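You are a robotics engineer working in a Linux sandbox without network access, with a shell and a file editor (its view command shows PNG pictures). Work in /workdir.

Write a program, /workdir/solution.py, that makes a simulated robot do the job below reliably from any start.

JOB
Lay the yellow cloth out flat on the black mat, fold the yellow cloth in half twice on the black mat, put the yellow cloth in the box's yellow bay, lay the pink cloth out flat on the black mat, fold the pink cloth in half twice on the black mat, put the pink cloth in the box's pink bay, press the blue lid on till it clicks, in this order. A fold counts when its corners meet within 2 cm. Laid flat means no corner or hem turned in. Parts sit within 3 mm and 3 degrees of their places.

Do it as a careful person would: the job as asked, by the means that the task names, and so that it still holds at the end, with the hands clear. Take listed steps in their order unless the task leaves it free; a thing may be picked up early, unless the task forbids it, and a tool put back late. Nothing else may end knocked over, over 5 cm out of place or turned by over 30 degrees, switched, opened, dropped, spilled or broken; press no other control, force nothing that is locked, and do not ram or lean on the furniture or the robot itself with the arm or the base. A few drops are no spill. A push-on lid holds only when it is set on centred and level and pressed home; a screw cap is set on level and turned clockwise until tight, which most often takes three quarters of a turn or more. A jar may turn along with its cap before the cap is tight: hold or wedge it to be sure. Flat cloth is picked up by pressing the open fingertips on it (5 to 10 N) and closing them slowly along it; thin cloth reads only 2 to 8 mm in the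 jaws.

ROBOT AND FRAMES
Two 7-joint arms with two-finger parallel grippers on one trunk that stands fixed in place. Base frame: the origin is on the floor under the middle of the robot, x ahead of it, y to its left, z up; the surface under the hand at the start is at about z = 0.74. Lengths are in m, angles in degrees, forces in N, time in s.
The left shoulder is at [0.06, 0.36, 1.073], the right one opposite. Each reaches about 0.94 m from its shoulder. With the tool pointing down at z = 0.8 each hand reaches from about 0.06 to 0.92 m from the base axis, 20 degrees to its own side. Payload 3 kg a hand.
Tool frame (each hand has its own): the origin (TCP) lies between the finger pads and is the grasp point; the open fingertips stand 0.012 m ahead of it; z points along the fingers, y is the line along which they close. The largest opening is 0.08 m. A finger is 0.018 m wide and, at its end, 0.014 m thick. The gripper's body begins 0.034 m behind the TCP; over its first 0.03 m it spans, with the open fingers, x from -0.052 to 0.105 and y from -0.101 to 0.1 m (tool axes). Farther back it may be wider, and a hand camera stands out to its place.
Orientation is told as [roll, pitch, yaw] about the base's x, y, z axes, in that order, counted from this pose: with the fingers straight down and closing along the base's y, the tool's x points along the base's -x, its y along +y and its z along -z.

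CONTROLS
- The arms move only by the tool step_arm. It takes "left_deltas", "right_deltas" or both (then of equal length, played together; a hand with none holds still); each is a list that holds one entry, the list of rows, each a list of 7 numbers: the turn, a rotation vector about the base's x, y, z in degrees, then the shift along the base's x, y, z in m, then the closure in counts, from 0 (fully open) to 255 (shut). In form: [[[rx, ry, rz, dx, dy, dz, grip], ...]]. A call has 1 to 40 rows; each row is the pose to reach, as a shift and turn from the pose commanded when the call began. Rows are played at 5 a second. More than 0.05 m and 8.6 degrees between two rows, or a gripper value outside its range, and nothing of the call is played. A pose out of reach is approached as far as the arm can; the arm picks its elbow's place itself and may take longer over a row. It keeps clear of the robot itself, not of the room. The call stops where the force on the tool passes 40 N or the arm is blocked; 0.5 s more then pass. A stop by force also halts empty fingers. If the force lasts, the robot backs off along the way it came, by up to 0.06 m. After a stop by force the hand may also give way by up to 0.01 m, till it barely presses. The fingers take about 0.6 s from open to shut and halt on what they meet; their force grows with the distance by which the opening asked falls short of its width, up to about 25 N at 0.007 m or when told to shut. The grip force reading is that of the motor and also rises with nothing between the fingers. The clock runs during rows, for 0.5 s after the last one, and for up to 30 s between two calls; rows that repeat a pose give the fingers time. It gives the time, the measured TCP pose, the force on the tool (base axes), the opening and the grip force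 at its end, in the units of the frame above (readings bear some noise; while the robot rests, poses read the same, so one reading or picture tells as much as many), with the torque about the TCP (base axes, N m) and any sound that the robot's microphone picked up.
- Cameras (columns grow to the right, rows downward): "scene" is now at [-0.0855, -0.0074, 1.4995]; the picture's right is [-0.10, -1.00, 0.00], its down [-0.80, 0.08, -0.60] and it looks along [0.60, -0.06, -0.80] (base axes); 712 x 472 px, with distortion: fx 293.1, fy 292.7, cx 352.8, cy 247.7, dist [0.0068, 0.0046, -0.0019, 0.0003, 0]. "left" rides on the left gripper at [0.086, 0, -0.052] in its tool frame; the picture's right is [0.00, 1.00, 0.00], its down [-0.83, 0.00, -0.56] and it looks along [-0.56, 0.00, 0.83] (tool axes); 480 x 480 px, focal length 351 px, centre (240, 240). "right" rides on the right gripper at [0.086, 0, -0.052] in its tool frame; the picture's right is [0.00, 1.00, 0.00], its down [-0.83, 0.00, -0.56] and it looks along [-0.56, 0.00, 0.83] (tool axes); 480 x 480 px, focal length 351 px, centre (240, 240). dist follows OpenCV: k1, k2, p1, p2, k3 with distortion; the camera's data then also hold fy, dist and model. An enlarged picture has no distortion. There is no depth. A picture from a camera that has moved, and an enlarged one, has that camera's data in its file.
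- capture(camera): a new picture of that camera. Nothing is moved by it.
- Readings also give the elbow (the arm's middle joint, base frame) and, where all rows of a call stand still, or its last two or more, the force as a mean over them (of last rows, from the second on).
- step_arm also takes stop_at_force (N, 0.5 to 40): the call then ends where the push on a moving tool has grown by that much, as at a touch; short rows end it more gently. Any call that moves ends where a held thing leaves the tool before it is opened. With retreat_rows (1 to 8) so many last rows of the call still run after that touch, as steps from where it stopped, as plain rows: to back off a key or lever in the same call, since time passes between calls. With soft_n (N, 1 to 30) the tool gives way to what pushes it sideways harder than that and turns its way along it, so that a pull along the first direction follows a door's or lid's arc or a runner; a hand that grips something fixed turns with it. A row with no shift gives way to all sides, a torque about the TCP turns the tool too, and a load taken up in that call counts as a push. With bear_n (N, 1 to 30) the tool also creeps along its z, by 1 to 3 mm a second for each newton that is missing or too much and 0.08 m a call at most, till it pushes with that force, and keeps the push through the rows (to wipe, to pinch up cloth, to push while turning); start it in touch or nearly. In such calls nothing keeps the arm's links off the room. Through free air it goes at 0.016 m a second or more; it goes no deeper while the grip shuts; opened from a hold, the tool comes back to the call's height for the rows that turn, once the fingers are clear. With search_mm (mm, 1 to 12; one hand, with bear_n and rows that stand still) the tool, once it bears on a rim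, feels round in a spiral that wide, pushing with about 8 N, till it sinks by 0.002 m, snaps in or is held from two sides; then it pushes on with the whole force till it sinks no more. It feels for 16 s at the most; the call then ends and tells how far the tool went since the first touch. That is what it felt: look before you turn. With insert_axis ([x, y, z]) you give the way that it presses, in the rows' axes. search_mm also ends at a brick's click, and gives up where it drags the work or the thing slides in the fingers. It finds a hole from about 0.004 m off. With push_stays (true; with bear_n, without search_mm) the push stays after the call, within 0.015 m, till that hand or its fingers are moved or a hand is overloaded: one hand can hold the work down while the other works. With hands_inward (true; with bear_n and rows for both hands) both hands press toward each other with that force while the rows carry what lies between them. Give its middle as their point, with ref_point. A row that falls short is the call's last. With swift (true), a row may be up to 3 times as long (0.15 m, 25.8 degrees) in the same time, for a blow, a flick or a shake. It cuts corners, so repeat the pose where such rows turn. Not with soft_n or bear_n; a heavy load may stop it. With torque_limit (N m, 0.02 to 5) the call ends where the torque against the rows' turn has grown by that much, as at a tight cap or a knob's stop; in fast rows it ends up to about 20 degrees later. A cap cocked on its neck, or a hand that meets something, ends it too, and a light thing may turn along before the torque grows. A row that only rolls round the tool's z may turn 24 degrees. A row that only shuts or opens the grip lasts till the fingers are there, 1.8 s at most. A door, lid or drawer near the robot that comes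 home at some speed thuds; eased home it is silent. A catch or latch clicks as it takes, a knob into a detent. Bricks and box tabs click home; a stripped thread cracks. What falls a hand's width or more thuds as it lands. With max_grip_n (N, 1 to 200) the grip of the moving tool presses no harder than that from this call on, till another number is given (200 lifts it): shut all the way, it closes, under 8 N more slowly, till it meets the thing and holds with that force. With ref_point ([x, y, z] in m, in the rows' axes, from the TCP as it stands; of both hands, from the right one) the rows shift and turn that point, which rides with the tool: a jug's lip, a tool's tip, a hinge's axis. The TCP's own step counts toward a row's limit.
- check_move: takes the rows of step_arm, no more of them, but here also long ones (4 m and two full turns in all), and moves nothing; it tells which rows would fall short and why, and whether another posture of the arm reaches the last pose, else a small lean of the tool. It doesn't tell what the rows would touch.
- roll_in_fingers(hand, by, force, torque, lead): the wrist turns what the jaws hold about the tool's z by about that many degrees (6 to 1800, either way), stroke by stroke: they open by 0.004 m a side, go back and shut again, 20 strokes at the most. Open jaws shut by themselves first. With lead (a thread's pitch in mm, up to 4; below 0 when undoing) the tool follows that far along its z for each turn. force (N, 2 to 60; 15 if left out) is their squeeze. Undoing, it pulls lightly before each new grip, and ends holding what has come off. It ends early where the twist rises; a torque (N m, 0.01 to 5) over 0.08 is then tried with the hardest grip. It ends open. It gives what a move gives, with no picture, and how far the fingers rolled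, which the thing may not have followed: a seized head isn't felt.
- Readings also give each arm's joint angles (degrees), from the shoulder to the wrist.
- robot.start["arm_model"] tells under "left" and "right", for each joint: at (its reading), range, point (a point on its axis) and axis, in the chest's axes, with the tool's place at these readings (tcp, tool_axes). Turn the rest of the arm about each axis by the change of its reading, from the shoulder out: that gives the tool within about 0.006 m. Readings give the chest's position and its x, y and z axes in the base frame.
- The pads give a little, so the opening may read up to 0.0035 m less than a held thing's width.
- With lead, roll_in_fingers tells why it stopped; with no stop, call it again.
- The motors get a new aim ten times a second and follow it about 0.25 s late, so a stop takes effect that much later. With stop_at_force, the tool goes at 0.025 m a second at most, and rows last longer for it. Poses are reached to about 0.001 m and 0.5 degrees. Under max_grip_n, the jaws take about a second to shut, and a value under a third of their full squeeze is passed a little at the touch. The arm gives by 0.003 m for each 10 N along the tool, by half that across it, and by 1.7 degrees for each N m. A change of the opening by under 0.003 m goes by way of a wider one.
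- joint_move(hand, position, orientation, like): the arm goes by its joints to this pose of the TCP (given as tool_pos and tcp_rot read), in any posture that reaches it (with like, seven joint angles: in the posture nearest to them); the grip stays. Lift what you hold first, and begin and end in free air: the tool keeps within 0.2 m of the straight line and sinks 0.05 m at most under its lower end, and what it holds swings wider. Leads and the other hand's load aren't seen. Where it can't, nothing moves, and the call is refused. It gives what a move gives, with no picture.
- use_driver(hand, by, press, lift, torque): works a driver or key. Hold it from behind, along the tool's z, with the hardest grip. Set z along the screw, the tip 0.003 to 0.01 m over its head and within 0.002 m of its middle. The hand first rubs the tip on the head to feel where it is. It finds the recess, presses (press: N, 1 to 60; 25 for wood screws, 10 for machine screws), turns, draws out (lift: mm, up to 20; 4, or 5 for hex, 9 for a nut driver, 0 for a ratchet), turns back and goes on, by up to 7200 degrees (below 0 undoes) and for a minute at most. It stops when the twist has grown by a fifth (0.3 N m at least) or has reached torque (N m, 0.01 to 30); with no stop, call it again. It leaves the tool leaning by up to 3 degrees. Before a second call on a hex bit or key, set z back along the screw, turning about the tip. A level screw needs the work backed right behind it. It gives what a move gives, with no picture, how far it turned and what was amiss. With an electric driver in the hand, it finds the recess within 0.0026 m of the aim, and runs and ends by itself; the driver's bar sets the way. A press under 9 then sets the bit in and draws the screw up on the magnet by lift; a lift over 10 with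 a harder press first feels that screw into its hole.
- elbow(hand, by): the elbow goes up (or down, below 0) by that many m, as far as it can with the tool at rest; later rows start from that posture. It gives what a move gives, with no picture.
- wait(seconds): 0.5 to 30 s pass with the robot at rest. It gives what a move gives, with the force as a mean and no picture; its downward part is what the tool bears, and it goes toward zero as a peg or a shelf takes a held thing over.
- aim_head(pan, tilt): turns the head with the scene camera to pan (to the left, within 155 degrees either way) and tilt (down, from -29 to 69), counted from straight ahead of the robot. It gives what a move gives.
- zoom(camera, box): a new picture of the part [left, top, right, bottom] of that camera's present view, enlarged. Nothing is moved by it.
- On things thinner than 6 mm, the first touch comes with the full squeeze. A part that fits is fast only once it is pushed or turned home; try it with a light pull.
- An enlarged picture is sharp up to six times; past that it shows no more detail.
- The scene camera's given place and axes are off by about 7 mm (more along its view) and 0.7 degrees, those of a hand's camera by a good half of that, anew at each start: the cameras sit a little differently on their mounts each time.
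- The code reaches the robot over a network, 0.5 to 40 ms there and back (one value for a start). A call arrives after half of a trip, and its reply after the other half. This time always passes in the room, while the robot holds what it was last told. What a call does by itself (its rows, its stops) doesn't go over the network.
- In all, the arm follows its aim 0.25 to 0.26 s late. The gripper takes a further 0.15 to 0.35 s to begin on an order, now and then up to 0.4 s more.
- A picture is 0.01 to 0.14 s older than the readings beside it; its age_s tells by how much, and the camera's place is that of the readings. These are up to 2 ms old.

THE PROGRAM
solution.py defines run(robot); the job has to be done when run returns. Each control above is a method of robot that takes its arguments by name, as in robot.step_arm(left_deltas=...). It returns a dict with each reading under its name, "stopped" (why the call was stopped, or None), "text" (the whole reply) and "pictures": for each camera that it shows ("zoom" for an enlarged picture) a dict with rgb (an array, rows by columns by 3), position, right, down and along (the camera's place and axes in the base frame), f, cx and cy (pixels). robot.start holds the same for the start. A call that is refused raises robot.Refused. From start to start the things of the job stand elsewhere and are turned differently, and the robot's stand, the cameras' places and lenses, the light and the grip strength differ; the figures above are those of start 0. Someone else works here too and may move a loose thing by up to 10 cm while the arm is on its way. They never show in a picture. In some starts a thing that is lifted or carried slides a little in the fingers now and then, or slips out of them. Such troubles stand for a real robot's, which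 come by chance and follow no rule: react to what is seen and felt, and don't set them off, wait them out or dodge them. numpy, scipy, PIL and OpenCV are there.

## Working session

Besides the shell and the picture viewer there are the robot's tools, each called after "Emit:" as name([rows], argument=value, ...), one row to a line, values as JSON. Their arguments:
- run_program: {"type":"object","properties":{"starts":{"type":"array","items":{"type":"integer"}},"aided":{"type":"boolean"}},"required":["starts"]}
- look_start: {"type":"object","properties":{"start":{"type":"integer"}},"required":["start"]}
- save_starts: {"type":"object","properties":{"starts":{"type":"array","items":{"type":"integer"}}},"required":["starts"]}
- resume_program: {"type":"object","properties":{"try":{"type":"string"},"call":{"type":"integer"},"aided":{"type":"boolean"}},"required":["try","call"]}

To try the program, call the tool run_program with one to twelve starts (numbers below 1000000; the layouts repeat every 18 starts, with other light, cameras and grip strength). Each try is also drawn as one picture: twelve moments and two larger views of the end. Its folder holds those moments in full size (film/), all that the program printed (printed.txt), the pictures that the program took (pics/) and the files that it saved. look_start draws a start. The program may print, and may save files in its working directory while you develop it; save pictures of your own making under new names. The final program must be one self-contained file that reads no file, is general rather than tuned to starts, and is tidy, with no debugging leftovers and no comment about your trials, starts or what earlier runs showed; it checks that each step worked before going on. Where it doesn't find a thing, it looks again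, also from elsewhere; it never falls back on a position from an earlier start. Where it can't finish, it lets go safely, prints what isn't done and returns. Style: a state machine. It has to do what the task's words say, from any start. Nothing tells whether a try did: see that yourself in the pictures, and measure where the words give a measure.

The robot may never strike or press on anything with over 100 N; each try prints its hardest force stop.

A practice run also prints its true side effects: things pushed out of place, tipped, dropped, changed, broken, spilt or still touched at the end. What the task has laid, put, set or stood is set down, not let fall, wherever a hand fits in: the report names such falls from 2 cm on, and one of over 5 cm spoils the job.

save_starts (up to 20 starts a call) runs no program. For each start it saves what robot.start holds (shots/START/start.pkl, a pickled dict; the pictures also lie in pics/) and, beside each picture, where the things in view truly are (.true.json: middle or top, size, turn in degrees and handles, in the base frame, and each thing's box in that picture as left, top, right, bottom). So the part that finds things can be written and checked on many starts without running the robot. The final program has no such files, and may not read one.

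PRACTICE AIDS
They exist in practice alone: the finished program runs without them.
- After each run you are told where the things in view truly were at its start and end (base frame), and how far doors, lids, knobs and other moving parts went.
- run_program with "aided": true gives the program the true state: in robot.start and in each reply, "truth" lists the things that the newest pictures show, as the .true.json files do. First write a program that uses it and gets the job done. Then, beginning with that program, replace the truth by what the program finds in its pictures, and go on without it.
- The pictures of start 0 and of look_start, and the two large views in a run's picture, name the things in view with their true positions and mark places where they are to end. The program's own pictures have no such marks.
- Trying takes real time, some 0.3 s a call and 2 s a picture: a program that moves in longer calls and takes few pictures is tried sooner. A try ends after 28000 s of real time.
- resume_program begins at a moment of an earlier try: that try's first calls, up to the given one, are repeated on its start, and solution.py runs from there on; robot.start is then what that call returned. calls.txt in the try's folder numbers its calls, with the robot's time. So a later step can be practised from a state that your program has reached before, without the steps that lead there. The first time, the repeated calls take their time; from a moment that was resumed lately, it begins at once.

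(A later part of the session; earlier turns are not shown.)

```bash
cd /workdir/dev; cat p1_core.py
```

```text
"""Flatten, fold and box two cloths with a two-armed robot, then press the lid on."""
import collections
import contextlib
import copy
import functools
import itertools
import math

import cv2
import numpy as np
from scipy import ndimage, optimize
from scipy.spatial.transform import Rotation

HANDS = ("left", "right")
SIDE = {"left": 1.0, "right": -1.0}
SHOULDER = {"left": np.array([0.06, 0.36, 1.073]), "right": np.array([0.06, -0.36, 1.073])}
TOOL_DOWN = np.diag([-1.0, 1.0, -1.0])
CAMERA_PLACE = np.array([0.086, 0.0, -0.052])
CAMERA_LEAN = math.atan2(0.56, 0.83)
TIP = 0.012
FINGER = 0.014
OPEN = 0.08
TABLE_Z = 0.74
MAT_Z = 0.742
MAT_SIZE = 0.33
CLOTH_SIZE = 0.258
BOX_SIZE = (0.35, 0.176)
RIM_Z = 0.78
FLOOR_Z = 0.744


# ---------------------------------------------------------------- geometry

def unit(v):
    v = np.asarray(v, float)
    return v / max(np.linalg.norm(v), 1e-12)


def dist(a, b):
    return float(np.linalg.norm(np.asarray(a, float) - np.asarray(b, float)))


def perp(v):
    return np.array([-v[1], v[0]])


def cross(a, b):
    return a[..., 0] * b[..., 1] - a[..., 1] * b[..., 0]


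def heading(v):
    return math.degrees(math.atan2(v[1], v[0]))


def direction(degrees):
    return np.array([math.cos(math.radians(degrees)), math.sin(math.radians(degrees))])


def wrap(angle, period=360.0, about=0.0):
    """The angle, shifted by whole periods to lie nearest to `about`."""
    return (angle - about + period / 2) % period - period / 2 + about


def pose(xy, z, yaw=0.0, pitch=0.0, roll=0.0):
    """A tool pose as x, y, z, roll, pitch, yaw."""
    return np.array([xy[0], xy[1], z, roll, pitch, yaw], float)


def tool_axes(p):
    return Rotation.from_euler("xyz", p[3:], degrees=True).as_matrix() @ TOOL_DOWN


def aimed(eye, target, yaw=0.0):
    """The tool pose that puts the hand camera at `eye`, looking at `target`."""
    d = Rotation.from_euler("z", -yaw, degrees=True).apply(unit(np.subtract(target, eye)))
    roll = math.asin(np.clip(d[1] / math.cos(CAMERA_LEAN), -1, 1))
    pitch = math.atan2(math.tan(CAMERA_LEAN), math.cos(roll)) - math.atan2(d[0], -d[2])
    p = pose(eye, eye[2], yaw, math.degrees(pitch), math.degrees(roll))
    p[:3] -= tool_axes(p) @ CAMERA_PLACE
    return p


def stretch_of_arm(hand, p):
    """Distance from the shoulder to the wrist at a tool pose; the arm is straight at 0.719 m."""
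    z = tool_axes(p)[:, 2]
    flange = p[:3] - 0.207 * z
    back = SHOULDER[hand] - flange
    return dist(flange + 0.088 * unit(back - z * (back @ z)), SHOULDER[hand])


# ---------------------------------------------------------------- arms

class Mishap(Exception):
    """A step did not go as planned."""


class Arms:
    """Both arms, driven through absolute tool poses."""

    def __init__(self, robot):
        self.robot = robot
        self.reply = robot.start
        self.aim = {h: np.zeros(6) for h in HANDS}
        self.gap = {}
        self.heard = ""
        for h in HANDS:
            self.aim[h] = self.measured(h)
            self.gap[h] = OPEN if self.width(h) > 0.07 else 0.0

    def measured(self, hand):
        p = np.array([*self.reply[hand + "_tool_pos"], *self.reply[hand + "_tcp_rot"]], float)
        p[5] = wrap(p[5], about=self.aim[hand][5])
        return p

    def force(self, hand):
        return np.array(self.reply[hand + "_contact_force"], float)

    def width(self, hand):
        return self.reply[hand + "_grip_width"]

    def _deltas(self, hand, poses, gaps):
        start = self.aim[hand]
        undo = tool_axes(start).T
        rows = []
        for p, gap in zip(poses, gaps):
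            turn = Rotation.from_matrix(tool_axes(p) @ undo).as_rotvec(degrees=True)
            closure = int(round(255 * (1 - np.clip(gap / OPEN, 0, 1))))
            rows.append([*map(float, turn), *map(float, p[:3] - start[:3]), closure])
        return [rows]

    def play(self, rows, gaps=None, **options):
        """Play equally long lists of poses; False if the robot stopped short."""
        count = len(next(iter(rows.values())))
        gaps = {h: (gaps or {}).get(h, [self.gap[h]] * count) for h in rows}
        first = 0
        while first < count:
            last = first + 1
            while (last < min(count, first + 40)
                   and all(abs(rows[h][last][5] - self.aim[h][5]) < 160 for h in rows)):
                last += 1
            deltas = {h + "_deltas": self._deltas(h, rows[h][first:last], gaps[h][first:last]) for h in rows}
            self.reply = self.robot.step_arm(**deltas, **options)
            stopped = bool(self.reply["stopped"])
            self.heard += str(self.reply.get("heard") or "")
            trace("step", self, options)  # DEV
            for h in rows:
                self.aim[h] = np.array(rows[h][last - 1], float)
                self.gap[h] = gaps[h][last - 1]
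                found = self.measured(h)
                astray = dist(found[:3], self.aim[h][:3]) > 0.012 or np.abs(found - self.aim[h])[3:].max() > 4
                if stopped or astray or "bear_n" in options or "out of reach" in self.reply["text"]:
                    stopped |= astray and "out of reach" in self.reply["text"]
                    self.aim[h] = found
            if stopped:
                return False
            first = last
        return True

    def rows_through(self, ways, step, turn):
        """Rows that lead the hands, in step with each other, through their way points."""
        rows = {h: [] for h in ways}
        at = {h: self.aim[h] for h in ways}
        for goals in zip(*ways.values()):
            goals = dict(zip(ways, goals))
            count = max(max(dist(goals[h][:3], at[h][:3]) / step, dist(goals[h][3:], at[h][3:]) / turn)
                        for h in ways)
            count = max(1, math.ceil(count))
            for h in ways:
                rows[h] += [at[h] + (goals[h] - at[h]) * (i + 1) / count for i in range(count)]
            at = goals
        return rows

    def move(self, ways, step=0.045, turn=8.0, rest=0, **options):
        ways = {h: np.atleast_2d(w) for h, w in ways.items()}
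        rows = self.rows_through(ways, step, turn)
        return self.play({h: r + [r[-1]] * rest for h, r in rows.items()}, **options)

    def go(self, ways, **options):
        """A move that has to reach its end."""
        if not self.move(ways, **options):
            raise Mishap(self.reply["stopped"] or "a pose was out of reach")

    def travel(self, ways, rest=0):
        """A quick move through free air."""
        self.go(ways, step=0.085, turn=16.0, rest=rest, swift=True)

    def cramped(self, hand):
        """Whether the elbow has wandered in toward the robot's middle, or the wrist is wound up."""
        return SIDE[hand] * self.reply[hand + "_elbow"][1] < 0.2 or abs(self.reply[hand + "_joint angles"][4]) > 120

    def resume_posture(self, hand, p):
        """Go by the joints to a pose, in about the posture that the arm had at first."""
        self.reply = self.robot.joint_move(hand=hand, position=p[:3].tolist(), orientation=p[3:].tolist(),
                                           like=list(self.robot.start[hand + "_joint angles"]))
        trace("step", self, "joint_move"); trace("joints", self.reply[hand + "_joint angles"])  # DEV
        self.aim[hand] = p
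        self.aim[hand] = self.measured(hand)

    def shifted(self, hand, dx=0.0, dy=0.0, dz=0.0):
        return self.aim[hand] + [dx, dy, dz, 0, 0, 0]

    def set_gap(self, gaps, **options):
        return self.play({h: [self.aim[h]] for h in gaps}, {h: [g] for h, g in gaps.items()}, **options)


# ---------------------------------------------------------------- cameras

class View:
    """A picture together with its camera, corrected by the mount's calibrated error."""

    def __init__(self, camera, picture, error):
        self.camera = camera
        self.rgb = np.ascontiguousarray(picture["rgb"], np.uint8)
        self.focal = np.array([picture["f"], picture.get("fy", picture["f"])], float)
        self.centre = np.array([picture["cx"], picture["cy"]], float) - 0.5
        self.lens = np.array(picture.get("dist", np.zeros(5)), float)
        self.given_eye = np.array(picture["position"], float)
        self.given_axes = np.column_stack([picture["right"], picture["down"], picture["along"]])
        self.correct(error)

    def correct(self, error):
        self.eye = self.given_eye + self.given_axes @ error[:3]
        self.axes = self.given_axes @ Rotation.from_rotvec(error[3:]).as_matrix()

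    def pixels(self, points):
        local = (np.asarray(points, float) - self.eye) @ self.axes
        depth = np.maximum(local[..., 2], 1e-6)
        x, y = local[..., 0] / depth, local[..., 1] / depth
        if self.lens.any():
            k1, k2, p1, p2, k3 = self.lens
            r2 = np.minimum(x * x + y * y, 4.0)
            k = 1 + r2 * (k1 + r2 * (k2 + r2 * k3))
            x, y = (x * k + 2 * p1 * x * y + p2 * (r2 + 2 * x * x),
                    y * k + p1 * (r2 + 2 * y * y) + 2 * p2 * x * y)
        return np.stack([x, y], -1) * self.focal + self.centre

    def on_plane(self, pixels, z):
        """Where the rays through these pixels meet the level plane at height z."""
        flat = (np.asarray(pixels, float).reshape(-1, 2) - self.centre) / self.focal
        if self.lens.any():
            flat = cv2.undistortPoints(flat[:, None], np.eye(3), self.lens)[:, 0]
        rays = np.column_stack([flat, np.ones(len(flat))]) @ self.axes.T
        return self.eye[:2] + rays[:, :2] * ((z - self.eye[2]) / rays[:, 2:])

    def sample(self, xy, z):
        """The colours seen at an array of points on the level plane at height z."""
        points = np.concatenate([xy, np.broadcast_to(z, xy.shape[:-1])[..., None]], -1)
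        where = self.pixels(points).astype(np.float32)
        return cv2.remap(self.rgb, where[..., 0], where[..., 1], cv2.INTER_LINEAR)

    def from_above(self, grid, z, image=None):
        """The picture (or an image of its size) redrawn on a map of the level plane at height z."""
        image = self.rgb if image is None else image
        if self.lens.any():
            where = self.pixels(with_height(grid.points, z)).astype(np.float32)
            return cv2.remap(image, where[..., 0], where[..., 1], cv2.INTER_LINEAR)
        to_world = np.column_stack([[0, -grid.cell, 0], [-grid.cell, 0, 0], [*grid.origin, z] - self.eye])
        lens = np.array([[self.focal[0], 0, self.centre[0]], [0, self.focal[1], self.centre[1]], [0, 0, 1]])
        return cv2.warpPerspective(image, lens @ self.axes.T @ to_world, (grid.size, grid.size),
                                   flags=cv2.INTER_LINEAR | cv2.WARP_INVERSE_MAP)

    def raised(self, xy, z_from, z_to):
        """Points seen on one level plane, moved along their rays to another."""
        return self.eye[:2] + (xy - self.eye[:2]) * (self.eye[2] - z_to) / (self.eye[2] - z_from)


class Grid:
    """A square map of the table: rows run toward the robot, columns to its right."""

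    def __init__(self, centre, half, cell):
        self.cell = cell
        self.size = int(round(2 * half / cell))
        self.origin = np.asarray(centre[:2], float) + (self.size - 1) * cell / 2

    def points(self):
        return self.xy(np.stack(np.meshgrid(np.arange(self.size), np.arange(self.size)), -1))

    def cells(self, mask):
        return self.xy(np.argwhere(mask)[:, ::-1])

    def xy(self, pixels):
        return self.origin - np.asarray(pixels, float)[..., ::-1] * self.cell

    def pixels(self, xy):
        return ((self.origin - np.asarray(xy, float)) / self.cell)[..., ::-1]

    def read(self, image, xy):
        at = np.clip(np.round(self.pixels(xy)).astype(int), 0, self.size - 1)
        return image[at[..., 1], at[..., 0]]

    def fill(self, polygon):
        image = np.zeros((self.size, self.size), np.uint8)
        cv2.fillPoly(image, [np.round(self.pixels(polygon) * 8).astype(np.int32)], 1, shift=3)
        return image > 0


class Eyes:
    """The three cameras and what is known of their mounting errors."""

    def __init__(self, robot):
        self.robot = robot
        self.error = {camera: np.zeros(6) for camera in ("scene", *HANDS)}

    def capture(self, camera):
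        picture = self.robot.capture(camera=camera)["pictures"][camera]
        return View(camera, picture, self.error[camera])

    def zoom(self, camera, box):
        picture = self.robot.zoom(camera=camera, box=[float(b) for b in box])["pictures"]["zoom"]
        return View(camera, picture, self.error[camera])

    def zoom_on(self, whole, points):
        """An enlarged picture of the part of the view `whole` that holds these points."""
        height, width = whole.rgb.shape[:2]
        pixels = whole.pixels(points)
        low, high = pixels.min(0), pixels.max(0)
        scale = float(np.clip(max((high - low) / [width, height]), 1 / 6, 1.0))
        size = np.array([width, height]) * scale
        corner = np.clip((low + high - size) / 2, 0, [width, height] - size)
        return self.zoom(whole.camera, [*corner, *(corner + size)])

    def sharpen(self, whole, mask, factor=3):
        """A hand camera's view at a finer scale, pieced together from enlargements of the masked part."""
        fine = copy.copy(whole)
        fine.rgb = cv2.resize(whole.rgb, None, fx=factor, fy=factor, interpolation=cv2.INTER_CUBIC)
        fine.focal, fine.centre = whole.focal * factor, (whole.centre + 0.5) * factor - 0.5
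        size = len(mask) // factor
        wanted = cv2.dilate(mask.astype(np.uint8), disc(4)) > 0
        starts = []
        for used in (np.flatnonzero(wanted.any(0)), np.flatnonzero(wanted.any(1))):
            low, span = used[0], used[-1] + 1 - used[0]
            count = math.ceil(span / size)
            row = low + (span - count * size) // 2 + size * np.arange(count)
            starts.append(np.clip(row, 0, len(mask) - size))
        for left, top in itertools.product(*starts):
            if mask[top:top + size, left:left + size].any():
                tile = self.zoom(whole.camera, [left, top, left + size, top + size])
                target = fine.rgb[top * factor:(top + size) * factor, left * factor:(left + size) * factor]
                piece = cv2.resize(tile.rgb, target.shape[1::-1]).astype(np.float32)
                target[:] = np.clip(piece * (target.mean((0, 1)) / piece.mean((0, 1))), 0, 255)
        return fine


class Rectangle:
    """A level rectangle: its middle, the heading of its first axis and its two side lengths."""

    def __init__(self, centre, yaw, size):
        self.centre = np.array(centre, float)
        self.yaw = float(yaw)
        self.size = np.array(size, float)

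    @property
    def axes(self):
        return np.array([direction(self.yaw), direction(self.yaw + 90)])

    def at(self, local):
        return self.centre + np.asarray(local, float) @ self.axes

    def local(self, xy):
        return (np.asarray(xy, float) - self.centre) @ self.axes.T

    def corners(self, grow=0.0):
        return self.at(np.array([[1, 1], [-1, 1], [-1, -1], [1, -1]]) * (self.size / 2 + grow))

    def outside(self, xy):
        """How far points lie outside (below 0: inside) the rectangle."""
        return (np.abs(self.local(xy)) - self.size / 2).max(-1)

    @staticmethod
    def around(points, yaw_near=0.0):
        """The smallest rectangle round the points, its first axis within 45 degrees of yaw_near."""
        angle = cv2.minAreaRect((np.asarray(points) * 1000).astype(np.float32))[2]
        box = Rectangle((0, 0), wrap(angle, 90, yaw_near), (0, 0))
        local = box.local(points)
        low, high = local.min(0), local.max(0)
        return Rectangle(box.at((low + high) / 2), box.yaw, high - low)


def with_height(xy, z):
    xy = np.asarray(xy, float)
    return np.concatenate([xy, np.full(xy.shape[:-1] + (1,), z)], -1)


def disc(radius):
    return cv2.getStructuringElement(cv2.MORPH_ELLIPSE, (2 * radius + 1, 2 * radius + 1))


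def opened(mask, radius):
    return cv2.morphologyEx(mask.astype(np.uint8), cv2.MORPH_OPEN, disc(radius)) > 0


def closed(mask, radius):
    return cv2.morphologyEx(mask.astype(np.uint8), cv2.MORPH_CLOSE, disc(radius)) > 0


def blobs(mask, least=1):
    """The connected parts of a mask with at least so many pixels, the largest first."""
    count, labels, stats, _ = cv2.connectedComponentsWithStats(mask.astype(np.uint8))
    order = sorted(range(1, count), key=lambda i: -stats[i, cv2.CC_STAT_AREA])
    return [labels == i for i in order if stats[i, cv2.CC_STAT_AREA] >= least]


def colour_mask(rgb, colour, fullness=1.0):
    hsv = cv2.cvtColor(cv2.GaussianBlur(rgb, (3, 3), 0), cv2.COLOR_RGB2HSV).astype(int)
    hue, saturation, value = hsv[..., 0] * 2, hsv[..., 1], hsv[..., 2]
    if colour == "yellow":
        return (hue > 32) & (hue < 72) & (saturation > 115 * fullness) & (value > 35)
    return ((hue > 310) | (hue < 12)) & (saturation > 62 * fullness) & (value > 45)


# ---------------------------------------------------------------- the mat and the calibration

def spot_mat(view):
    """The dark square on the table, or None."""
    grid = Grid((0.6, 0.0), 0.55, 0.003)
    rgb = view.from_above(grid, MAT_Z)
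    value = rgb.max(2).astype(float)
    side = int(MAT_SIZE / grid.cell)
    inner = ndimage.uniform_filter(value, int(side * 0.85))
    rough = np.sqrt(np.maximum(ndimage.uniform_filter(value ** 2, int(side * 0.85)) - inner ** 2, 0))
    ring = (ndimage.uniform_filter(value, side + 16) * (side + 16) ** 2
            - ndimage.uniform_filter(value, side) * side ** 2) / ((side + 16) ** 2 - side ** 2)
    score = (ring - inner - rough) / (ring + 20)
    row, column = np.unravel_index(np.argmax(score), score.shape)
    dark = opened(closed(value < (inner[row, column] + ring[row, column]) / 2, 1), 4)
    for blob in blobs(dark, side * side // 2):
        if blob[row, column]:
            mat = Rectangle.around(grid.points[blob])
            if np.abs(mat.size - MAT_SIZE).max() < 0.03:
                return Rectangle(mat.centre, mat.yaw, (MAT_SIZE, MAT_SIZE))
    return None


def border_line_pixels(view, line, reach):
    """Pixels on the light line printed along the mat's edge, with the side that each belongs to."""
    found, sides = [], []
    offsets = np.arange(-reach, reach, 0.00025)
    along = np.linspace(-0.9, 0.9, 25) * line.size[0] / 2
    dark = np.percentile(view.sample(Grid(line.centre, 0.14, 0.01).points, MAT_Z).min(2), 25)
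    for side in range(4):
        out = direction(line.yaw + 90 * side)
        points = (line.centre + out * (line.size[0] / 2 + offsets)[None, :, None]
                  + perp(out) * along[:, None, None])
        profiles = np.mean([view.sample(points + perp(out) * s, MAT_Z).astype(float).min(2)
                            for s in (-0.002, 0.0, 0.002)], 0)
        profiles = ndimage.gaussian_filter1d(profiles, 2.0, axis=1)
        flanks = np.maximum(profiles[:, :-32], profiles[:, 32:])
        ridge = (profiles[:, 16:-16] - flanks) * (flanks < 1.3 * dark + 10)
        for profile, strength, row in zip(profiles, ridge, points):
            k = int(np.argmax(strength)) + 16
            ground = max(profile[k - 16], profile[k + 16])
            if strength.max() > 0.25 * ground + 6:
                weight = np.maximum(profile[k - 12:k + 13] - (profile[k] + ground) / 2, 0)
                found.append(weight @ row[k - 12:k + 13] / weight.sum())
                sides.append(side)
    return view.pixels(with_height(np.reshape(found, (-1, 2)), MAT_Z)), np.array(sides, int)


def calibrate(eyes, views, mat):
    """Fit the cameras' mounting errors and the mat's place to its printed line in several views."""
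    cameras = list(eyes.error)
    spread = np.concatenate([[0.007] * 3 + [0.012] * 3 if c == "scene" else [0.004] * 3 + [0.007] * 3
                             for c in cameras])

    def unpack(x):
        for view in views:
            k = 4 + 6 * cameras.index(view.camera)
            view.correct(x[k:k + 6])
        return Rectangle(x[:2], math.degrees(x[2]), (x[3], x[3]))

    def misfit(x, seen):
        line = unpack(x)
        outward = np.array([direction(line.yaw + 90 * side) for side in range(4)])
        parts = [(((view.on_plane(pixels, MAT_Z) - line.centre) * outward[sides]).sum(1) - x[3] / 2) / 0.001
                 for view, (pixels, sides) in zip(views, seen) if len(sides)]
        return np.concatenate(parts + [x[4:] / spread])

    x = np.concatenate([mat.centre, [math.radians(mat.yaw), MAT_SIZE - 0.02], *eyes.error.values()])
    for reach in (0.055, 0.010):
        line = unpack(x)
        seen = [border_line_pixels(view, line, reach) for view in views]
        if sum(len(sides) for _, sides in seen) < 40 * len(views):
            return None
        x = optimize.least_squares(misfit, x, args=(seen,), loss="soft_l1", x_scale=0.001).x
    trace("calib", x, misfit(x, seen), [len(s) for _, s in seen])  # DEV
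    line = unpack(x)
    for i, camera in enumerate(cameras):
        eyes.error[camera] = x[4 + 6 * i:10 + 6 * i]
    return Rectangle(line.centre, line.yaw, (MAT_SIZE, MAT_SIZE))
```

```bash
cd /workdir/dev; cat p2_cloth.py p4_plan.py | head -700
```

```text
# ---------------------------------------------------------------- seeing a cloth

WEAVE_PERIOD = 0.0033
PINCH_GAP = 0.038
STRADDLE_GAP = 0.056
PACKET_SIZE = (0.127, 0.129)


def cloth_mask(view, colour, cell):
    """The cloth in a picture whose pixels are `cell` wide; thin marks of its colour are left out."""
    mask = colour_mask(view.rgb, colour)
    cores = blobs(opened(mask, max(2, round(0.011 / cell))))
    if not cores:
        return None
    chroma = np.ptp(cv2.GaussianBlur(view.rgb, (3, 3), 0), axis=2)
    reach = max(2, round(0.002 / cell))
    rim = cv2.erode(mask.astype(np.uint8), disc(reach)) == 0
    mask &= ~(rim & (chroma < 0.45 * cv2.dilate(chroma, disc(reach))))
    return max(blobs(opened(mask, 1), cores[0].sum() // 2) or cores, key=lambda blob: (blob & cores[0]).sum())


def spot_cloth(view, colour):
    """Roughly where a cloth lies, or None."""
    grid = Grid((0.55, 0.05), 0.6, 0.003)
    found = blobs(opened(colour_mask(view.from_above(grid, TABLE_Z + 0.012), colour), 4), 400)
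    return grid.cells(found[0]).mean(0) if found else None


def outline(mask, grid, spacing=0.001):
    """The mask's outer edge as evenly spaced points, anticlockwise seen from above."""
    edge = max(cv2.findContours(mask.astype(np.uint8), cv2.RETR_EXTERNAL, cv2.CHAIN_APPROX_NONE)[0], key=len)
    points = ndimage.gaussian_filter1d(grid.xy(edge[:, 0]), 1.0, axis=0, mode="wrap")
    if cross(points, np.roll(points, -1, 0)).sum() < 0:
        points = points[::-1]
    points = np.vstack([points, points[:1]])
    length = np.concatenate([[0], np.cumsum(np.linalg.norm(np.diff(points, axis=0), axis=1))])
    at = np.arange(0, length[-1], spacing)
    return np.column_stack([np.interp(at, length, points[:, k]) for k in range(2)])


def edge_toward(edge, place, course):
    """Where a line from a place inside an outline meets it."""
    offsets = edge - place
    return edge[np.argmin(np.abs(cross(course, offsets)) + (offsets @ course < 0))]


def inner_angles(points, arm):
    """The angle inside an anticlockwise outline at each point, between chords `arm` points long."""
    ahead, behind = np.roll(points, -arm, 0) - points, np.roll(points, arm, 0) - points
    return np.degrees(np.arctan2(cross(ahead, behind), (ahead * behind).sum(1))) % 360


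def fit_line(points):
    """Middle, direction (from first to last point) and scatter of the best line through the points."""
    middle = points.mean(0)
    _, spread, axes = np.linalg.svd(points - middle, full_matrices=False)
    return middle, axes[0] * np.sign(axes[0] @ (points[-1] - points[0])), spread[1] / math.sqrt(len(points))


def weave_field(grey, core, cell):
    """The threads' direction at every second pixel of a map, as a complex number of four times its heading."""
    mean = cv2.GaussianBlur(grey * core, (0, 0), 3) / (cv2.GaussianBlur(core, (0, 0), 3) + 1e-6)
    fine = np.clip(grey - mean, -0.06, 0.06) * core
    x = np.arange(-16, 17) * cell
    bell = np.exp(-0.5 * (x / 0.003) ** 2)
    total, moment = 1e-12, 0.0
    for angle in np.radians(np.arange(0, 180, 15)):
        down, right = (bell * np.exp(2j * np.pi * x * c / WEAVE_PERIOD) for c in (np.cos(angle), np.sin(angle)))
        rr, ii, ri, ir = (cv2.sepFilter2D(fine, -1, a, b)[::2, ::2] for a, b in (
            (right.real, down.real), (right.imag, down.imag), (right.real, down.imag), (right.imag, down.real)))
        power = cv2.GaussianBlur((rr - ii) ** 2 + (ri + ir) ** 2, (0, 0), 3) ** 2
        total, moment = total + power, moment - power * np.exp(4j * angle)
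    return moment / total


class Rim:
    """The cloth's outline in one view. Hems run with the weave and stay bright; folds are shaded."""

    HEIGHT = 0.005

    def __init__(self, view, mask, grid):
        z = MAT_Z + self.HEIGHT
        self.view = view
        self.inside = view.from_above(grid, z, mask) > 127
        self.grey = np.log(view.from_above(grid, z).astype(np.float32).sum(2) + 10)
        self.depth = cv2.distanceTransform(self.inside.astype(np.uint8), cv2.DIST_L2, 3) * grid.cell
        self.field = weave_field(self.grey, (self.depth > 0.0013).astype(np.float32), grid.cell)
        self.points = outline(self.inside, grid)
        self.sharpness = inner_angles(self.points, 5)
        tangent = np.roll(self.points, -6, 0) - np.roll(self.points, 6, 0)
        self.course = np.arctan2(tangent[:, 1], tangent[:, 0])
        inward = np.column_stack([-np.sin(self.course), np.cos(self.course)])
        at = np.clip(grid.pixels(self.points + 0.005 * inward), 0, grid.size - 1).astype(int) // 2
        self.weave = self.field[at[:, 1], at[:, 0]]
        deep, shallow = (np.mean([grid.read(self.grey, self.points + d * inward) for d in depths], 0)
                         for depths in ((0.006, 0.007, 0.008, 0.009), (0.0013, 0.0018, 0.0023)))
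        self.shade = np.clip((ndimage.gaussian_filter1d(deep - shallow, 3, mode="wrap") - 0.02) / 0.08, 0, 1)

    def index_of(self, tip):
        seen = self.view.raised(tip.xy, MAT_Z + tip.height, MAT_Z + self.HEIGHT)
        return int(np.argmin(np.linalg.norm(self.points - seen, axis=1) * 12000 + self.sharpness))

    def agreement(self, part, course):
        """1 where the weave runs along the course, -1 where it runs on the bias."""
        return float((self.weave[part] * np.exp(-4j * course)).real.mean())

    def corner_signs(self, tip):
        """Angle and bluntness of a tip, and the lesser agreement and greater shade of its two edges."""
        k = self.index_of(tip)
        arms = [(k + sense * np.arange(26)) % len(self.points) for sense in (1, -1)]
        ahead, behind = (heading(fit_line(self.points[arm[2:]])[1]) for arm in arms)
        (first, u, _), (second, v, _) = (fit_line(self.points[arm[3:13]]) for arm in arms)
        bluntness = 0.005
        if abs(cross(u, v)) > 0.2:
            meeting = first + u * cross(second - first, v) / cross(u, v)
            bluntness = min(np.linalg.norm(self.points - meeting, axis=1).min(), bluntness)
        agreement = min(self.agreement(arm[6:], math.radians(c)) for arm, c in zip(arms, (ahead, behind)))
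        return (behind - ahead) % 360, bluntness, agreement, max(self.shade[arm[9:]].mean() for arm in arms)

    def edge_signs(self, a, b):
        """Length, agreement with the weave, shade and bulge of the outline from tip a anticlockwise to tip b."""
        first, last = self.index_of(a), self.index_of(b)
        part = (first + np.arange(max((last - first) % len(self.points), 40))) % len(self.points)
        chord = unit(b.xy - a.xy)
        bulge = np.abs(cross(chord, self.points[part] - self.points[first])).max()
        length = np.linalg.norm(np.diff(self.points[np.append(part[::20], last)], axis=0), axis=1).sum()
        part = part[15:-15]
        return (length, self.agreement(part, math.radians(heading(chord))), self.agreement(part, self.course[part]),
                self.shade[part].mean(), bulge)


class Tip:
    """A point where the cloth's outline juts out: a real corner, or merely the end of a fold."""

    def __init__(self, xy, height):
        self.xy, self.height = xy, height
        self.out = None
        self.belief = 0.0


class Ear:
    """A corner that is turned in: where it belongs, how far short it falls, and the ways its two hems run."""

    def __init__(self, corner, depth, wavier, straighter):
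        self.corner, self.depth, self.hems = corner, depth, (wavier, straighter)
        self.out = -unit(wavier + straighter)


class Grip:
    """A place to pinch: the fingertips either press on the cloth or stand on both sides of it."""

    def __init__(self, xy, yaw=0.0, cost=0.0, pressed=True):
        self.xy, self.yaw, self.cost, self.pressed = xy, yaw, cost, pressed
        self.gap = PINCH_GAP if pressed else STRADDLE_GAP


class Sight:
    """A cloth as two views from different places show it."""

    def __init__(self, views, colour):
        self.views, self.colour = views, colour
        self.masks, seen = [], []
        for view in views:
            mask = cloth_mask(view, colour, (view.eye[2] - MAT_Z) / view.focal[0])
            self.masks.append(mask.astype(np.uint8) * 255)
            seen.append(view.on_plane(np.argwhere(mask)[::50, ::-1], MAT_Z))
        low, high = np.vstack(seen).min(0), np.vstack(seen).max(0)
        self.grid = Grid((low + high) / 2, min(max(high - low) / 2, 0.35) + 0.02, 0.0005)
        self.cover = np.any([self.slice(self.grid, h) for h in (0.001, 0.004, 0.008, 0.012, 0.017, 0.023)], 0)
        self.footprint = self.slice(self.grid, 0.002)
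        self.area = self.footprint.sum() * self.grid.cell ** 2
        self.cells = self.grid.cells(self.cover)[::7]
        self.centre = self.cells.mean(0)

    def slice(self, grid, height):
        """Where both views allow cloth at this height over the mat."""
        first, second = (v.from_above(grid, MAT_Z + height, m) > 127 for v, m in zip(self.views, self.masks))
        return first & second

    def clutter(self):
        """Points on the other coloured things that lie near the cloth."""
        grid = Grid(self.centre, 0.26, 0.004)
        foreign = True
        for view, mask in zip(self.views, self.masks):
            rgb = view.from_above(grid, MAT_Z + 0.005)
            coloured = np.ptp(rgb, axis=2) > np.maximum(0.28 * rgb.max(2), 30)
            foreign = foreign & coloured & (view.from_above(grid, MAT_Z + 0.005, mask) == 0)
        return grid.cells(opened(foreign, 3))

    def locate(self, view, xy):
        """The tip that one view shows at xy, at the height where it best fits the other view."""
        heights = np.arange(0.0, 0.05, 0.0007)
        places = [view.raised(xy, MAT_Z + Rim.HEIGHT, MAT_Z + height) for height in heights]
        misfits = []
        for place, height in zip(places, heights):
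            grid = Grid(place, 0.007, 0.0005)
            first, second = (v.from_above(grid, MAT_Z + height, m) for v, m in zip(self.views, self.masks))
            misfits.append(cv2.absdiff(first, second).mean() / 255 + 0.5 * height)
        best = int(np.argmin(misfits))
        return Tip(places[best], heights[best])

    def rims(self):
        return [Rim(view, mask, self.grid) for view, mask in zip(self.views, self.masks)]

    def tips(self):
        found = []
        for rim in self.rims:
            fine = (rim.sharpness + inner_angles(rim.points, 14)) / 2
            for angles, apart in ((fine, 0.015), (inner_angles(rim.points, 30), 0.03)):
                peaks = (angles == ndimage.minimum_filter1d(angles, 21, mode="wrap")) & (angles < 150)
                found += [(apart, angles[k], rim.view, rim.points[k]) for k in np.flatnonzero(peaks)]
        tips = []
        for apart, _, view, xy in sorted(found, key=lambda f: f[:2]):
            tip = self.locate(view, xy)
            near = self.cells[np.linalg.norm(self.cells - tip.xy, axis=1) < 0.03]
            if len(near) and all(dist(tip.xy, other.xy) > apart for other in tips):
                tip.out = unit(tip.xy - near.mean(0))
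                tip.belief = corner_belief(*np.mean([rim.corner_signs(tip) for rim in self.rims], 0))
                tips.append(tip)
        return tips

    def grip_at(self, tip, yaw):
        """The best place near a tip for a hand with this yaw, or None."""
        along, across = np.meshgrid(*[np.arange(-100, 101) * 0.001] * 2)
        points = tip.xy + along[..., None] * direction(yaw) + across[..., None] * direction(yaw + 90)
        cloth = self.grid.read(self.cover, points).astype(np.float32)
        reach = np.hypot(along, across)

        def under_fingers(gap, grow):
            share = cv2.blur(cloth, (19 + 2 * grow, 15 + 2 * grow))
            return [np.roll(share, sense * round(gap * 500 + 7), 0) for sense in (1, -1)]

        support = np.minimum(*under_fingers(PINCH_GAP, 0))
        pressing = np.where(support > 0.55, reach / 0.03 + 0.4 - 1.2 * np.minimum(support, 0.75), 9.0)
        between = cv2.blur(cloth, (19, round(STRADDLE_GAP * 1000))) * STRADDLE_GAP
        free = (np.maximum(*under_fingers(STRADDLE_GAP, 2)) < 0.01) & (between > 0.009)
        offset = np.linalg.norm(points - tip.xy + 0.02 * tip.out, axis=2)
        straddling = np.where(free, 0.6 + offset / 0.012 + abs(cross(direction(yaw), tip.out)), 9.0)
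        costs = np.minimum(pressing, straddling)
        best = np.unravel_index(np.argmin(costs), costs.shape)
        if costs[best] > 1.6:
            return None
        return Grip(points[best], yaw, float(costs[best]), bool(pressing[best] <= straddling[best]))

    def rectangle(self):
        return Rectangle.around(self.edge)

    def edge(self):
        return outline(self.footprint, self.grid)

    def corners_by(self, yaw):
        """The tips at the outline's corners, anticlockwise from the far left of one who faces `yaw`."""
        return [min(self.tips, key=lambda tip: dist(tip.xy, c)) for c in Rectangle.around(self.edge, yaw).corners()]

    def side_middles(self, yaw):
        """The middles of the outline's left and right side, for one who faces `yaw`."""
        corners = [tip.xy for tip in self.corners_by(yaw)]
        sides = [((a + b) / 2, -perp(unit(b - a))) for a, b in (corners[:2], corners[2:])]
        return [edge_toward(self.edge, middle - 0.04 * out, out) for middle, out in sides]

    def worst_corner(self):
        """The corner of a nearly square outline that falls shortest of where its two hems would meet."""
        frame, ears = self.rectangle, []
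        for signs in itertools.product((1, -1), (1, -1)):
            inset = frame.size / 2 - frame.local(self.edge) * signs
            hems = [self.edge[(inset[:, k] < 0.035) & (np.abs(inset[:, 1 - k] - 0.11) < 0.06)] for k in range(2)]
            if min(map(len, hems)) > 50:
                (first, u, _), (second, v, _) = sorted(map(fit_line, hems), key=lambda line: -line[2])
                corner = first + u * cross(second - first, v) / cross(u, v)
                ears.append(Ear(corner, nearest(corner[None], self.edge), unit(first - corner), unit(second - corner)))
        return max(ears, key=lambda ear: ear.depth, default=None)

    def flanks(self):
        """The middles of the outline's two long sides, as tips."""
        frame = self.rectangle
        tips = []
        for out in frame.axes[np.argmin(frame.size)] * [[1], [-1]]:
            tips.append(Tip(edge_toward(self.edge, self.centre, out), 0.0))
            tips[-1].out = out
        return tips

    def edges(self):
        """Pairs of tips, anticlockwise, each with how much it looks like a whole hem."""
        for a, b in itertools.permutations(self.tips, 2):
            if 0.11 < dist(a.xy, b.xy) < 0.3:
                signs = np.mean([rim.edge_signs(a, b) for rim in self.rims], 0)
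                yield hem_belief(*signs) * (0.6 + 0.4 * a.belief) * (0.6 + 0.4 * b.belief), a, b


def corner_belief(angle, bluntness, agreement, shade):
< truncated lines 297-343 >
... self.z = outline(found[0], grid), z
        frame = Rectangle.around(self.edge, yaw)
        self.centre, self.axes = frame.centre, frame.axes * [[1], [-1]]
        local = (grid.cells(found[0]) - self.centre) @ self.axes.T
        self.corner = self.centre + frame.size / 2 @ self.axes
        self.lag, self.lead = np.zeros(2), np.zeros(2)
        for k in range(2):
            chord = local[np.abs(local[:, 1 - k] - frame.size[1 - k] / 2 + 0.022) < 0.004, k]
            start = self.corner - self.axes[1 - k] * (0.008 + self.lag[0])
            top = min(frame.size[k] / 2 - hem_inset(view, z, start, -self.axes[1 - k], -self.axes[k]), chord.max())
            self.lag[k] = chord.max() - top
            self.lead[k] = max(top - chord.min() - PACKET_SIZE[k], 0.0) * (2 - k)
        self.fill = len(local) * grid.cell ** 2 / np.prod(PACKET_SIZE)

    @property
    def spread(self):
        """How far apart the four corners lie: the top one lags behind some layers and leads others."""
        return float(np.linalg.norm(self.lag + self.lead))

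    @property
    def wanted_shift(self):
        """The shift of the upper layers that would bring the corners together."""
        return (self.lag - self.lead) @ self.axes


# ---------------------------------------------------------------- where the hands can go

PINCH_Z = MAT_Z + TIP
FULL_STRETCH = 0.712
OWN_SIDE = 0.22
TRAIL = 0.26
SLIDE_LEAN = 15
BODY = np.array([[x, y, -0.045] for x in (-0.05, 0.0, 0.032) for y in np.linspace(-0.098, 0.098, 15)]
                + [[x, y, -0.045] for x in np.linspace(0.04, 0.105, 5) for y in (-0.018, 0.018)])


def leaned(p, toward, degrees):
    """The pose with its fingers tipped toward a level direction, about the tool point."""
    lean = Rotation.from_rotvec(np.array([toward[1], -toward[0], 0.0]) * degrees, degrees=True)
    angles = (lean * Rotation.from_euler("xyz", p[3:], degrees=True)).as_euler("xyz", degrees=True)
    return np.array([*p[:3], angles[0], angles[1], wrap(angles[2], about=p[5])])


def trailing(xy, yaw, forward, lean):
    """A pose on the mat whose fingers trail behind the hand, so that they slide forward without digging in."""
    return leaned(pose(xy, PINCH_Z + FINGER * math.sin(math.radians(lean)), yaw), -forward, lean)


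def skimming(pin, out, yaw, gap, hover):
    """A pose with one fingertip on the mat at `pin`, and the other `gap` farther out and `hover` higher."""
    slope = hover / (gap + FINGER)
    return leaned(pose(pin + out * gap / 2, PINCH_Z + (gap / 2 + FINGER) * slope, yaw), out, math.degrees(slope))


def above(p, height):
    return p + [0, 0, height, 0, 0, 0]


def drawn_back(p, distance):
    """The pose, moved back along its fingers."""
    return np.array([*placed(p, [0, 0, -distance]), *p[3:]])


def within_reach(hand, p):
    """The pose, tipped outward as far as the arm needs to get there."""
    outward = unit(p[:2] - SHOULDER[hand][:2])
    for degrees in range(0, 40, 3):
        tipped = leaned(p, outward, degrees)
        if stretch_of_arm(hand, tipped) < FULL_STRETCH - 0.015:
            break
    return tipped


def can_reach(hand, p):
    turn = SIDE[hand] * (p[5] - heading(p[:2] - SHOULDER[hand][:2]))
    return -195 < turn < 105 and 0.24 < stretch_of_arm(hand, p) < FULL_STRETCH


def vantage(hand, eye, target, yaw=0.0):
    """The pose that aims the hand's camera at a target from `eye`, or from as near to there as the arm gets."""
    back = np.append(unit(SHOULDER[hand][:2] - eye[:2]), 0.0)
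    for distance in np.arange(0, 0.3, 0.01):
        p = aimed(eye + back * distance, target, yaw)
        if stretch_of_arm(hand, p) < FULL_STRETCH - 0.015:
            break
    return p


def placed(p, points):
    """Points given in the tool's frame, in the base frame."""
    return p[:3] + np.asarray(points) @ tool_axes(p).T


def nearest(a, b):
    return float(np.linalg.norm(a[:, None] - b[None], axis=2).min())


def hands_clear(poses):
    """Whether the two grippers, wrists and forearms stay apart at these poses."""
    def forearm(hand):
        wrist = placed(poses[hand], [0, 0, -0.2])[:2]
        return wrist + np.linspace(0, 0.3, 12)[:, None] * unit(SHOULDER[hand][:2] - wrist)

    return (nearest(*(placed(poses[h], BODY)[:, :2] for h in HANDS)) > 0.014
            and nearest(*map(forearm, HANDS)) > 0.15)


def stages_clear(stages, count=6):
    """Whether both hands can pass from each stage (a pose for each hand) to the next."""
    return all(hands_clear({h: a[h] + (b[h] - a[h]) * share for h in HANDS})
               for a, b in zip(stages, stages[1:]) for share in np.linspace(0, 1, count + 1)[1:])


def ways_of(stages):
    return {h: [stage[h] for stage in stages] for h in stages[0]}


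def parked(hand):
    return pose((0.45, SIDE[hand] * 0.48), 1.08)


def route(now, goals):
    """Stages that take the hands to their goals without their meeting."""
    def spaced(poses, gap):
        line = unit(poses["left"][:2] - poses["right"][:2])
        return {h: within_reach(h, pose(p[:2] + SIDE[h] * gap * unit(line + [0, 1]), max(p[2], 0.9), p[5]))
                for h, p in poses.items()}

    for stages in ([], [spaced(goals, 0.06)], [spaced(now, 0.06)], [spaced(now, 0.07), spaced(goals, 0.07)]):
        if stages_clear([now, *stages, goals], 10):
            return [*stages, goals]
    return [spaced(now, 0.14), spaced(goals, 0.14), goals]


class Pair:
    """Both hands holding a cloth between them; each is turned by its own angle from facing the other."""

    def __init__(self, grips):
        line = grips["left"].xy - grips["right"].xy
        self.grips = grips
        self.centre = (grips["left"].xy + grips["right"].xy) / 2
        self.yaw = wrap(heading(line) - 90)
        self.span = float(np.linalg.norm(line))
        self.turns = {h: 0.0 for h in HANDS}

    def at(self, centre, yaw, height):
        """The hands' poses with their middle at `centre` and their fingertips so high over the mat."""
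        poses = {}
        for h in HANDS:
            out = SIDE[h] * direction(yaw + 90)
            p = pose(centre + out * self.span / 2, PINCH_Z + height, yaw - SIDE[h] * 90 + self.turns[h])
            poses[h] = within_reach(h, p) if height > 0 else p
        return poses

    def pinches(self):
        return self.at(self.centre, self.yaw, 0.0)

    def swing(self, centre, yaw, heights):
        """Stages that carry the cloth from where it was pinched to a new place and heading."""
        count = max(2, math.ceil(abs(yaw - self.yaw) / 20))
        return [self.at(self.centre + (centre - self.centre) * k, self.yaw + (yaw - self.yaw) * k,
                        np.interp(k, [0, 0.5], heights)) for k in np.linspace(0, 1, count + 1)]


class Table:
    """What stands on the table, and the moves that it leaves room for."""

    def __init__(self, mat, box):
        self.mat, self.box = mat, box
        self.clutter = np.zeros((0, 2))

    def has_room(self, hand, p, gap):
        """Whether the hand reaches this low pose and keeps off the box and other things."""
        half = gap / 2 + 0.028
        fingers = placed(p, [[x, y, 0] for x in (-0.012, 0.012) for y in np.linspace(-half, half, 5)])[:, :2]
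        body = placed(p, BODY + [0, 0, 0.011])
        low = body[body[:, 2] < RIM_Z + 0.005, :2]
        return (can_reach(hand, p) and self.box.outside(np.vstack([fingers, low])).min() > 0.008
                and (not len(self.clutter) or nearest(fingers, self.clutter) > 0.004))

    def suits(self, poses):
        """Whether both hands, shut, have room at these low poses."""
        return hands_clear(poses) and all(self.has_room(h, poses[h], 0.0) for h in HANDS)

    def plan_trail(self, hand, yaw, out):
        """Where one hand, which holds a tip that points `out`, trails the cloth across the mat: (cost, hang, laid)."""
        options = []
        for course, shift in itertools.product((50, 230, 130, 310), (0.0, 0.025, 0.05)):
            way = direction(course)
            middle = self.mat.centre + shift * unit(SHOULDER[hand][:2] - self.mat.centre)
            last_yaw = wrap(yaw + course - heading(out), about=-SIDE[hand] * 45)
            laid = pose(middle + 0.135 * way, PINCH_Z + 0.006, last_yaw)
            hang = within_reach(hand, pose(middle - 0.225 * way, 1.09, last_yaw))
            if (self.has_room(hand, laid, OPEN / 2) and can_reach(hand, hang)
                    and all(SIDE[hand] * p[1] > -OWN_SIDE for p in (hang, laid))):
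                options.append((shift * 5 + 0.3 * (course % 180 > 90) + abs(last_yaw - yaw) / 600, hang, laid))
        return min(options, key=lambda option: option[0], default=None)

    def plan_drag(self, sight, tip):
        """The hand and the grip with which to lift the cloth by a tip."""
        options = []
        for hand, swerve, flip in itertools.product(HANDS, (0, -25, 25, -50, 50), (0, 180)):
            yaw = wrap(heading(tip.out) + flip + swerve, about=-SIDE[hand] * 45)
            grip = SIDE[hand] * tip.xy[1] > -OWN_SIDE and sight.grip_at(tip, yaw)
            if grip and self.has_room(hand, pose(grip.xy, PINCH_Z, yaw), grip.gap):
                trail = self.plan_trail(hand, yaw, tip.out)
                if trail:
                    options.append((grip.cost + trail[0] + abs(yaw) / 600, hand, grip))
        return min(options, key=lambda option: option[0])[1:] if options else None

    def landing_for(self, pair, way):
        """Where the pair ends when it trails the cloth along the mat, toward (-1) or away from (1) the robot."""
        left = max(pair.span - 0.24, 0.0) / 2
        for lead in np.arange(0.12 if pair.span < 0.25 else 0.05, 0.03, -0.015):
            end = self.mat.at([way * lead, left])
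            if all(self.has_room(h, p, PINCH_GAP) for h, p in
                   pair.at(end + way * direction(self.mat.yaw) * 0.012, self.mat.yaw, 0.0).items()):
                return end
        return None

    def plan_slide(self, sight, a, b):
        """Both hands press on the corners a and b and draw the cloth along: (first poses, last poses), or None."""
        along = unit(b.xy - a.xy)
        forward = -perp(along)
        spots = [a.xy + 0.015 * along - 0.02 * forward, b.xy - 0.015 * along - 0.02 * forward]
        course = wrap(self.mat.yaw, 90, heading(forward))
        middle = (spots[0] + spots[1]) / 2
        ahead, aside = direction(course), direction(course + 90)
        room = CLOTH_SIZE / 2 - 0.008 - (middle - self.mat.centre) @ ahead
        lengths = np.arange(np.clip(room, 0.03, 0.1), 0.015, -0.01)
        for lean, length in sorted(itertools.product((SLIDE_LEAN, 8, 0), lengths), key=lambda c: -c[0] - 400 * c[1]):
            drift = np.clip((self.mat.centre - middle) @ aside, -length / 3, length / 3)
            turn = np.clip(course - heading(forward), -length * 200, length * 200)
            reach = direction(heading(along) + turn) * (dist(*spots) / 2 + 0.003)
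            ends = [middle + ahead * length + aside * drift + sense * reach for sense in (-1, 1)]
            for order in ((0, 1), (1, 0)):
                yaw = wrap(heading(spots[order[0]] - spots[order[1]]) - 90)
                first, last = ({h: trailing(places[k], yaw + turned - SIDE[h] * 90, forward, lean)
                                for h, k in zip(HANDS, order)} for places, turned in ((spots, 0), (ends, turn)))
                if abs(yaw) < 100 and self.suits(first) and self.suits(last):
                    return first, last
        return None

    def plan_stroke(self, ear):
        """One hand holds a hem down while the other strokes it out over the ear: (first poses, last poses), or None."""
        along, inward = ear.hems
        pin = ear.corner + 0.225 * along + 0.015 * inward
        start, end = (ear.corner + a * along + b * inward for a, b in ((0.05, 0.015), (-0.004, 0.009)))
        for lean, (stroker, holder) in itertools.product((SLIDE_LEAN, 8, 0), (HANDS, HANDS[::-1])):
            yaw = wrap(heading(-SIDE[stroker] * along) - 90)
            first, last = ({stroker: trailing(place, yaw - SIDE[stroker] * 90, -along, lean),
                            holder: pose(pin, PINCH_Z, yaw - SIDE[holder] * 90)} for place in (start, end))
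            if abs(yaw) < 100 and self.suits(first) and self.suits(last):
                return first, last
        return None

    def plan_unfold(self, ear):
        """One finger pins the cloth behind an ear, the other skims out over it: (hand, poses, gaps), or None."""
        width = 2 * max(ear.depth, 0.0114) + 0.006
        gaps, hovers = np.linspace(0, width, round(width / 0.005) + 1), np.linspace(0.0006, 0.0034, round(width / 0.005) + 1)
        pin = ear.corner - ear.out * (width + FINGER)
        options = []
        for hand, flip in itertools.product(HANDS, (90, -90)):
            yaw = wrap(heading(ear.out) + flip, about=-SIDE[hand] * 45)
            poses = [skimming(pin, ear.out, yaw, gap, hover) for gap, hover in zip(gaps, hovers)]
            if SIDE[hand] * pin[1] > -OWN_SIDE and self.has_room(hand, poses[-1], width - 0.02):
                options.append((dist(pin, SHOULDER[hand][:2]) + abs(yaw) / 300, hand, poses, list(gaps)))
        return min(options, key=lambda option: option[0])[1:] if options else None

    def plan_spread(self, sight, a, b, side=1.0):
        """Both hands lift the cloth by two tips and lay it stretched, on its other side if side is -1: (cost, pair, way)."""
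        best = None
        for tips in (dict(zip(HANDS, (a, b))), dict(zip(HANDS, (b, a)))):
            yaw = wrap(heading(tips["left"].xy - tips["right"].xy) - 90)
            if abs(yaw) > 100:
                continue
            way = side if direction(yaw) @ (a.xy - sight.centre) > 0 else -side
            choices = {h: [] for h in HANDS}
            for h, turn in itertools.product(HANDS, (0, -20, 20, -40, 40, -65, 65, -90, 90)):
                grip_yaw = yaw - SIDE[h] * 90 + turn
                grip = sight.grip_at(tips[h], grip_yaw)
                if grip and self.has_room(h, pose(grip.xy, PINCH_Z, grip_yaw), grip.gap):
                    choices[h].append((grip.cost + math.sqrt(abs(turn) / 120), grip))
            for left, right in sorted(itertools.product(*choices.values()), key=lambda c: c[0][0] + c[1][0]):
                cost = left[0] + right[0] + abs(yaw) / 100
                if best and cost >= best[0]:
                    break
                pair = Pair({"left": left[1], "right": right[1]})
                pair.turns = {h: pair.grips[h].yaw - pair.yaw + SIDE[h] * 90 for h in HANDS}
                end = self.landing_for(pair, way) if hands_clear(pair.pinches()) else None
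                if end is not None:
                    hang = end - TRAIL * way * direction(self.mat.yaw)
                    stages = pair.swing(hang, self.mat.yaw, (0.1, 0.27))
                    if stages_clear(stages, 1) and all(can_reach(h, s[h]) for s in stages for h in HANDS):
                        best = (cost, pair, way)
        return best
```

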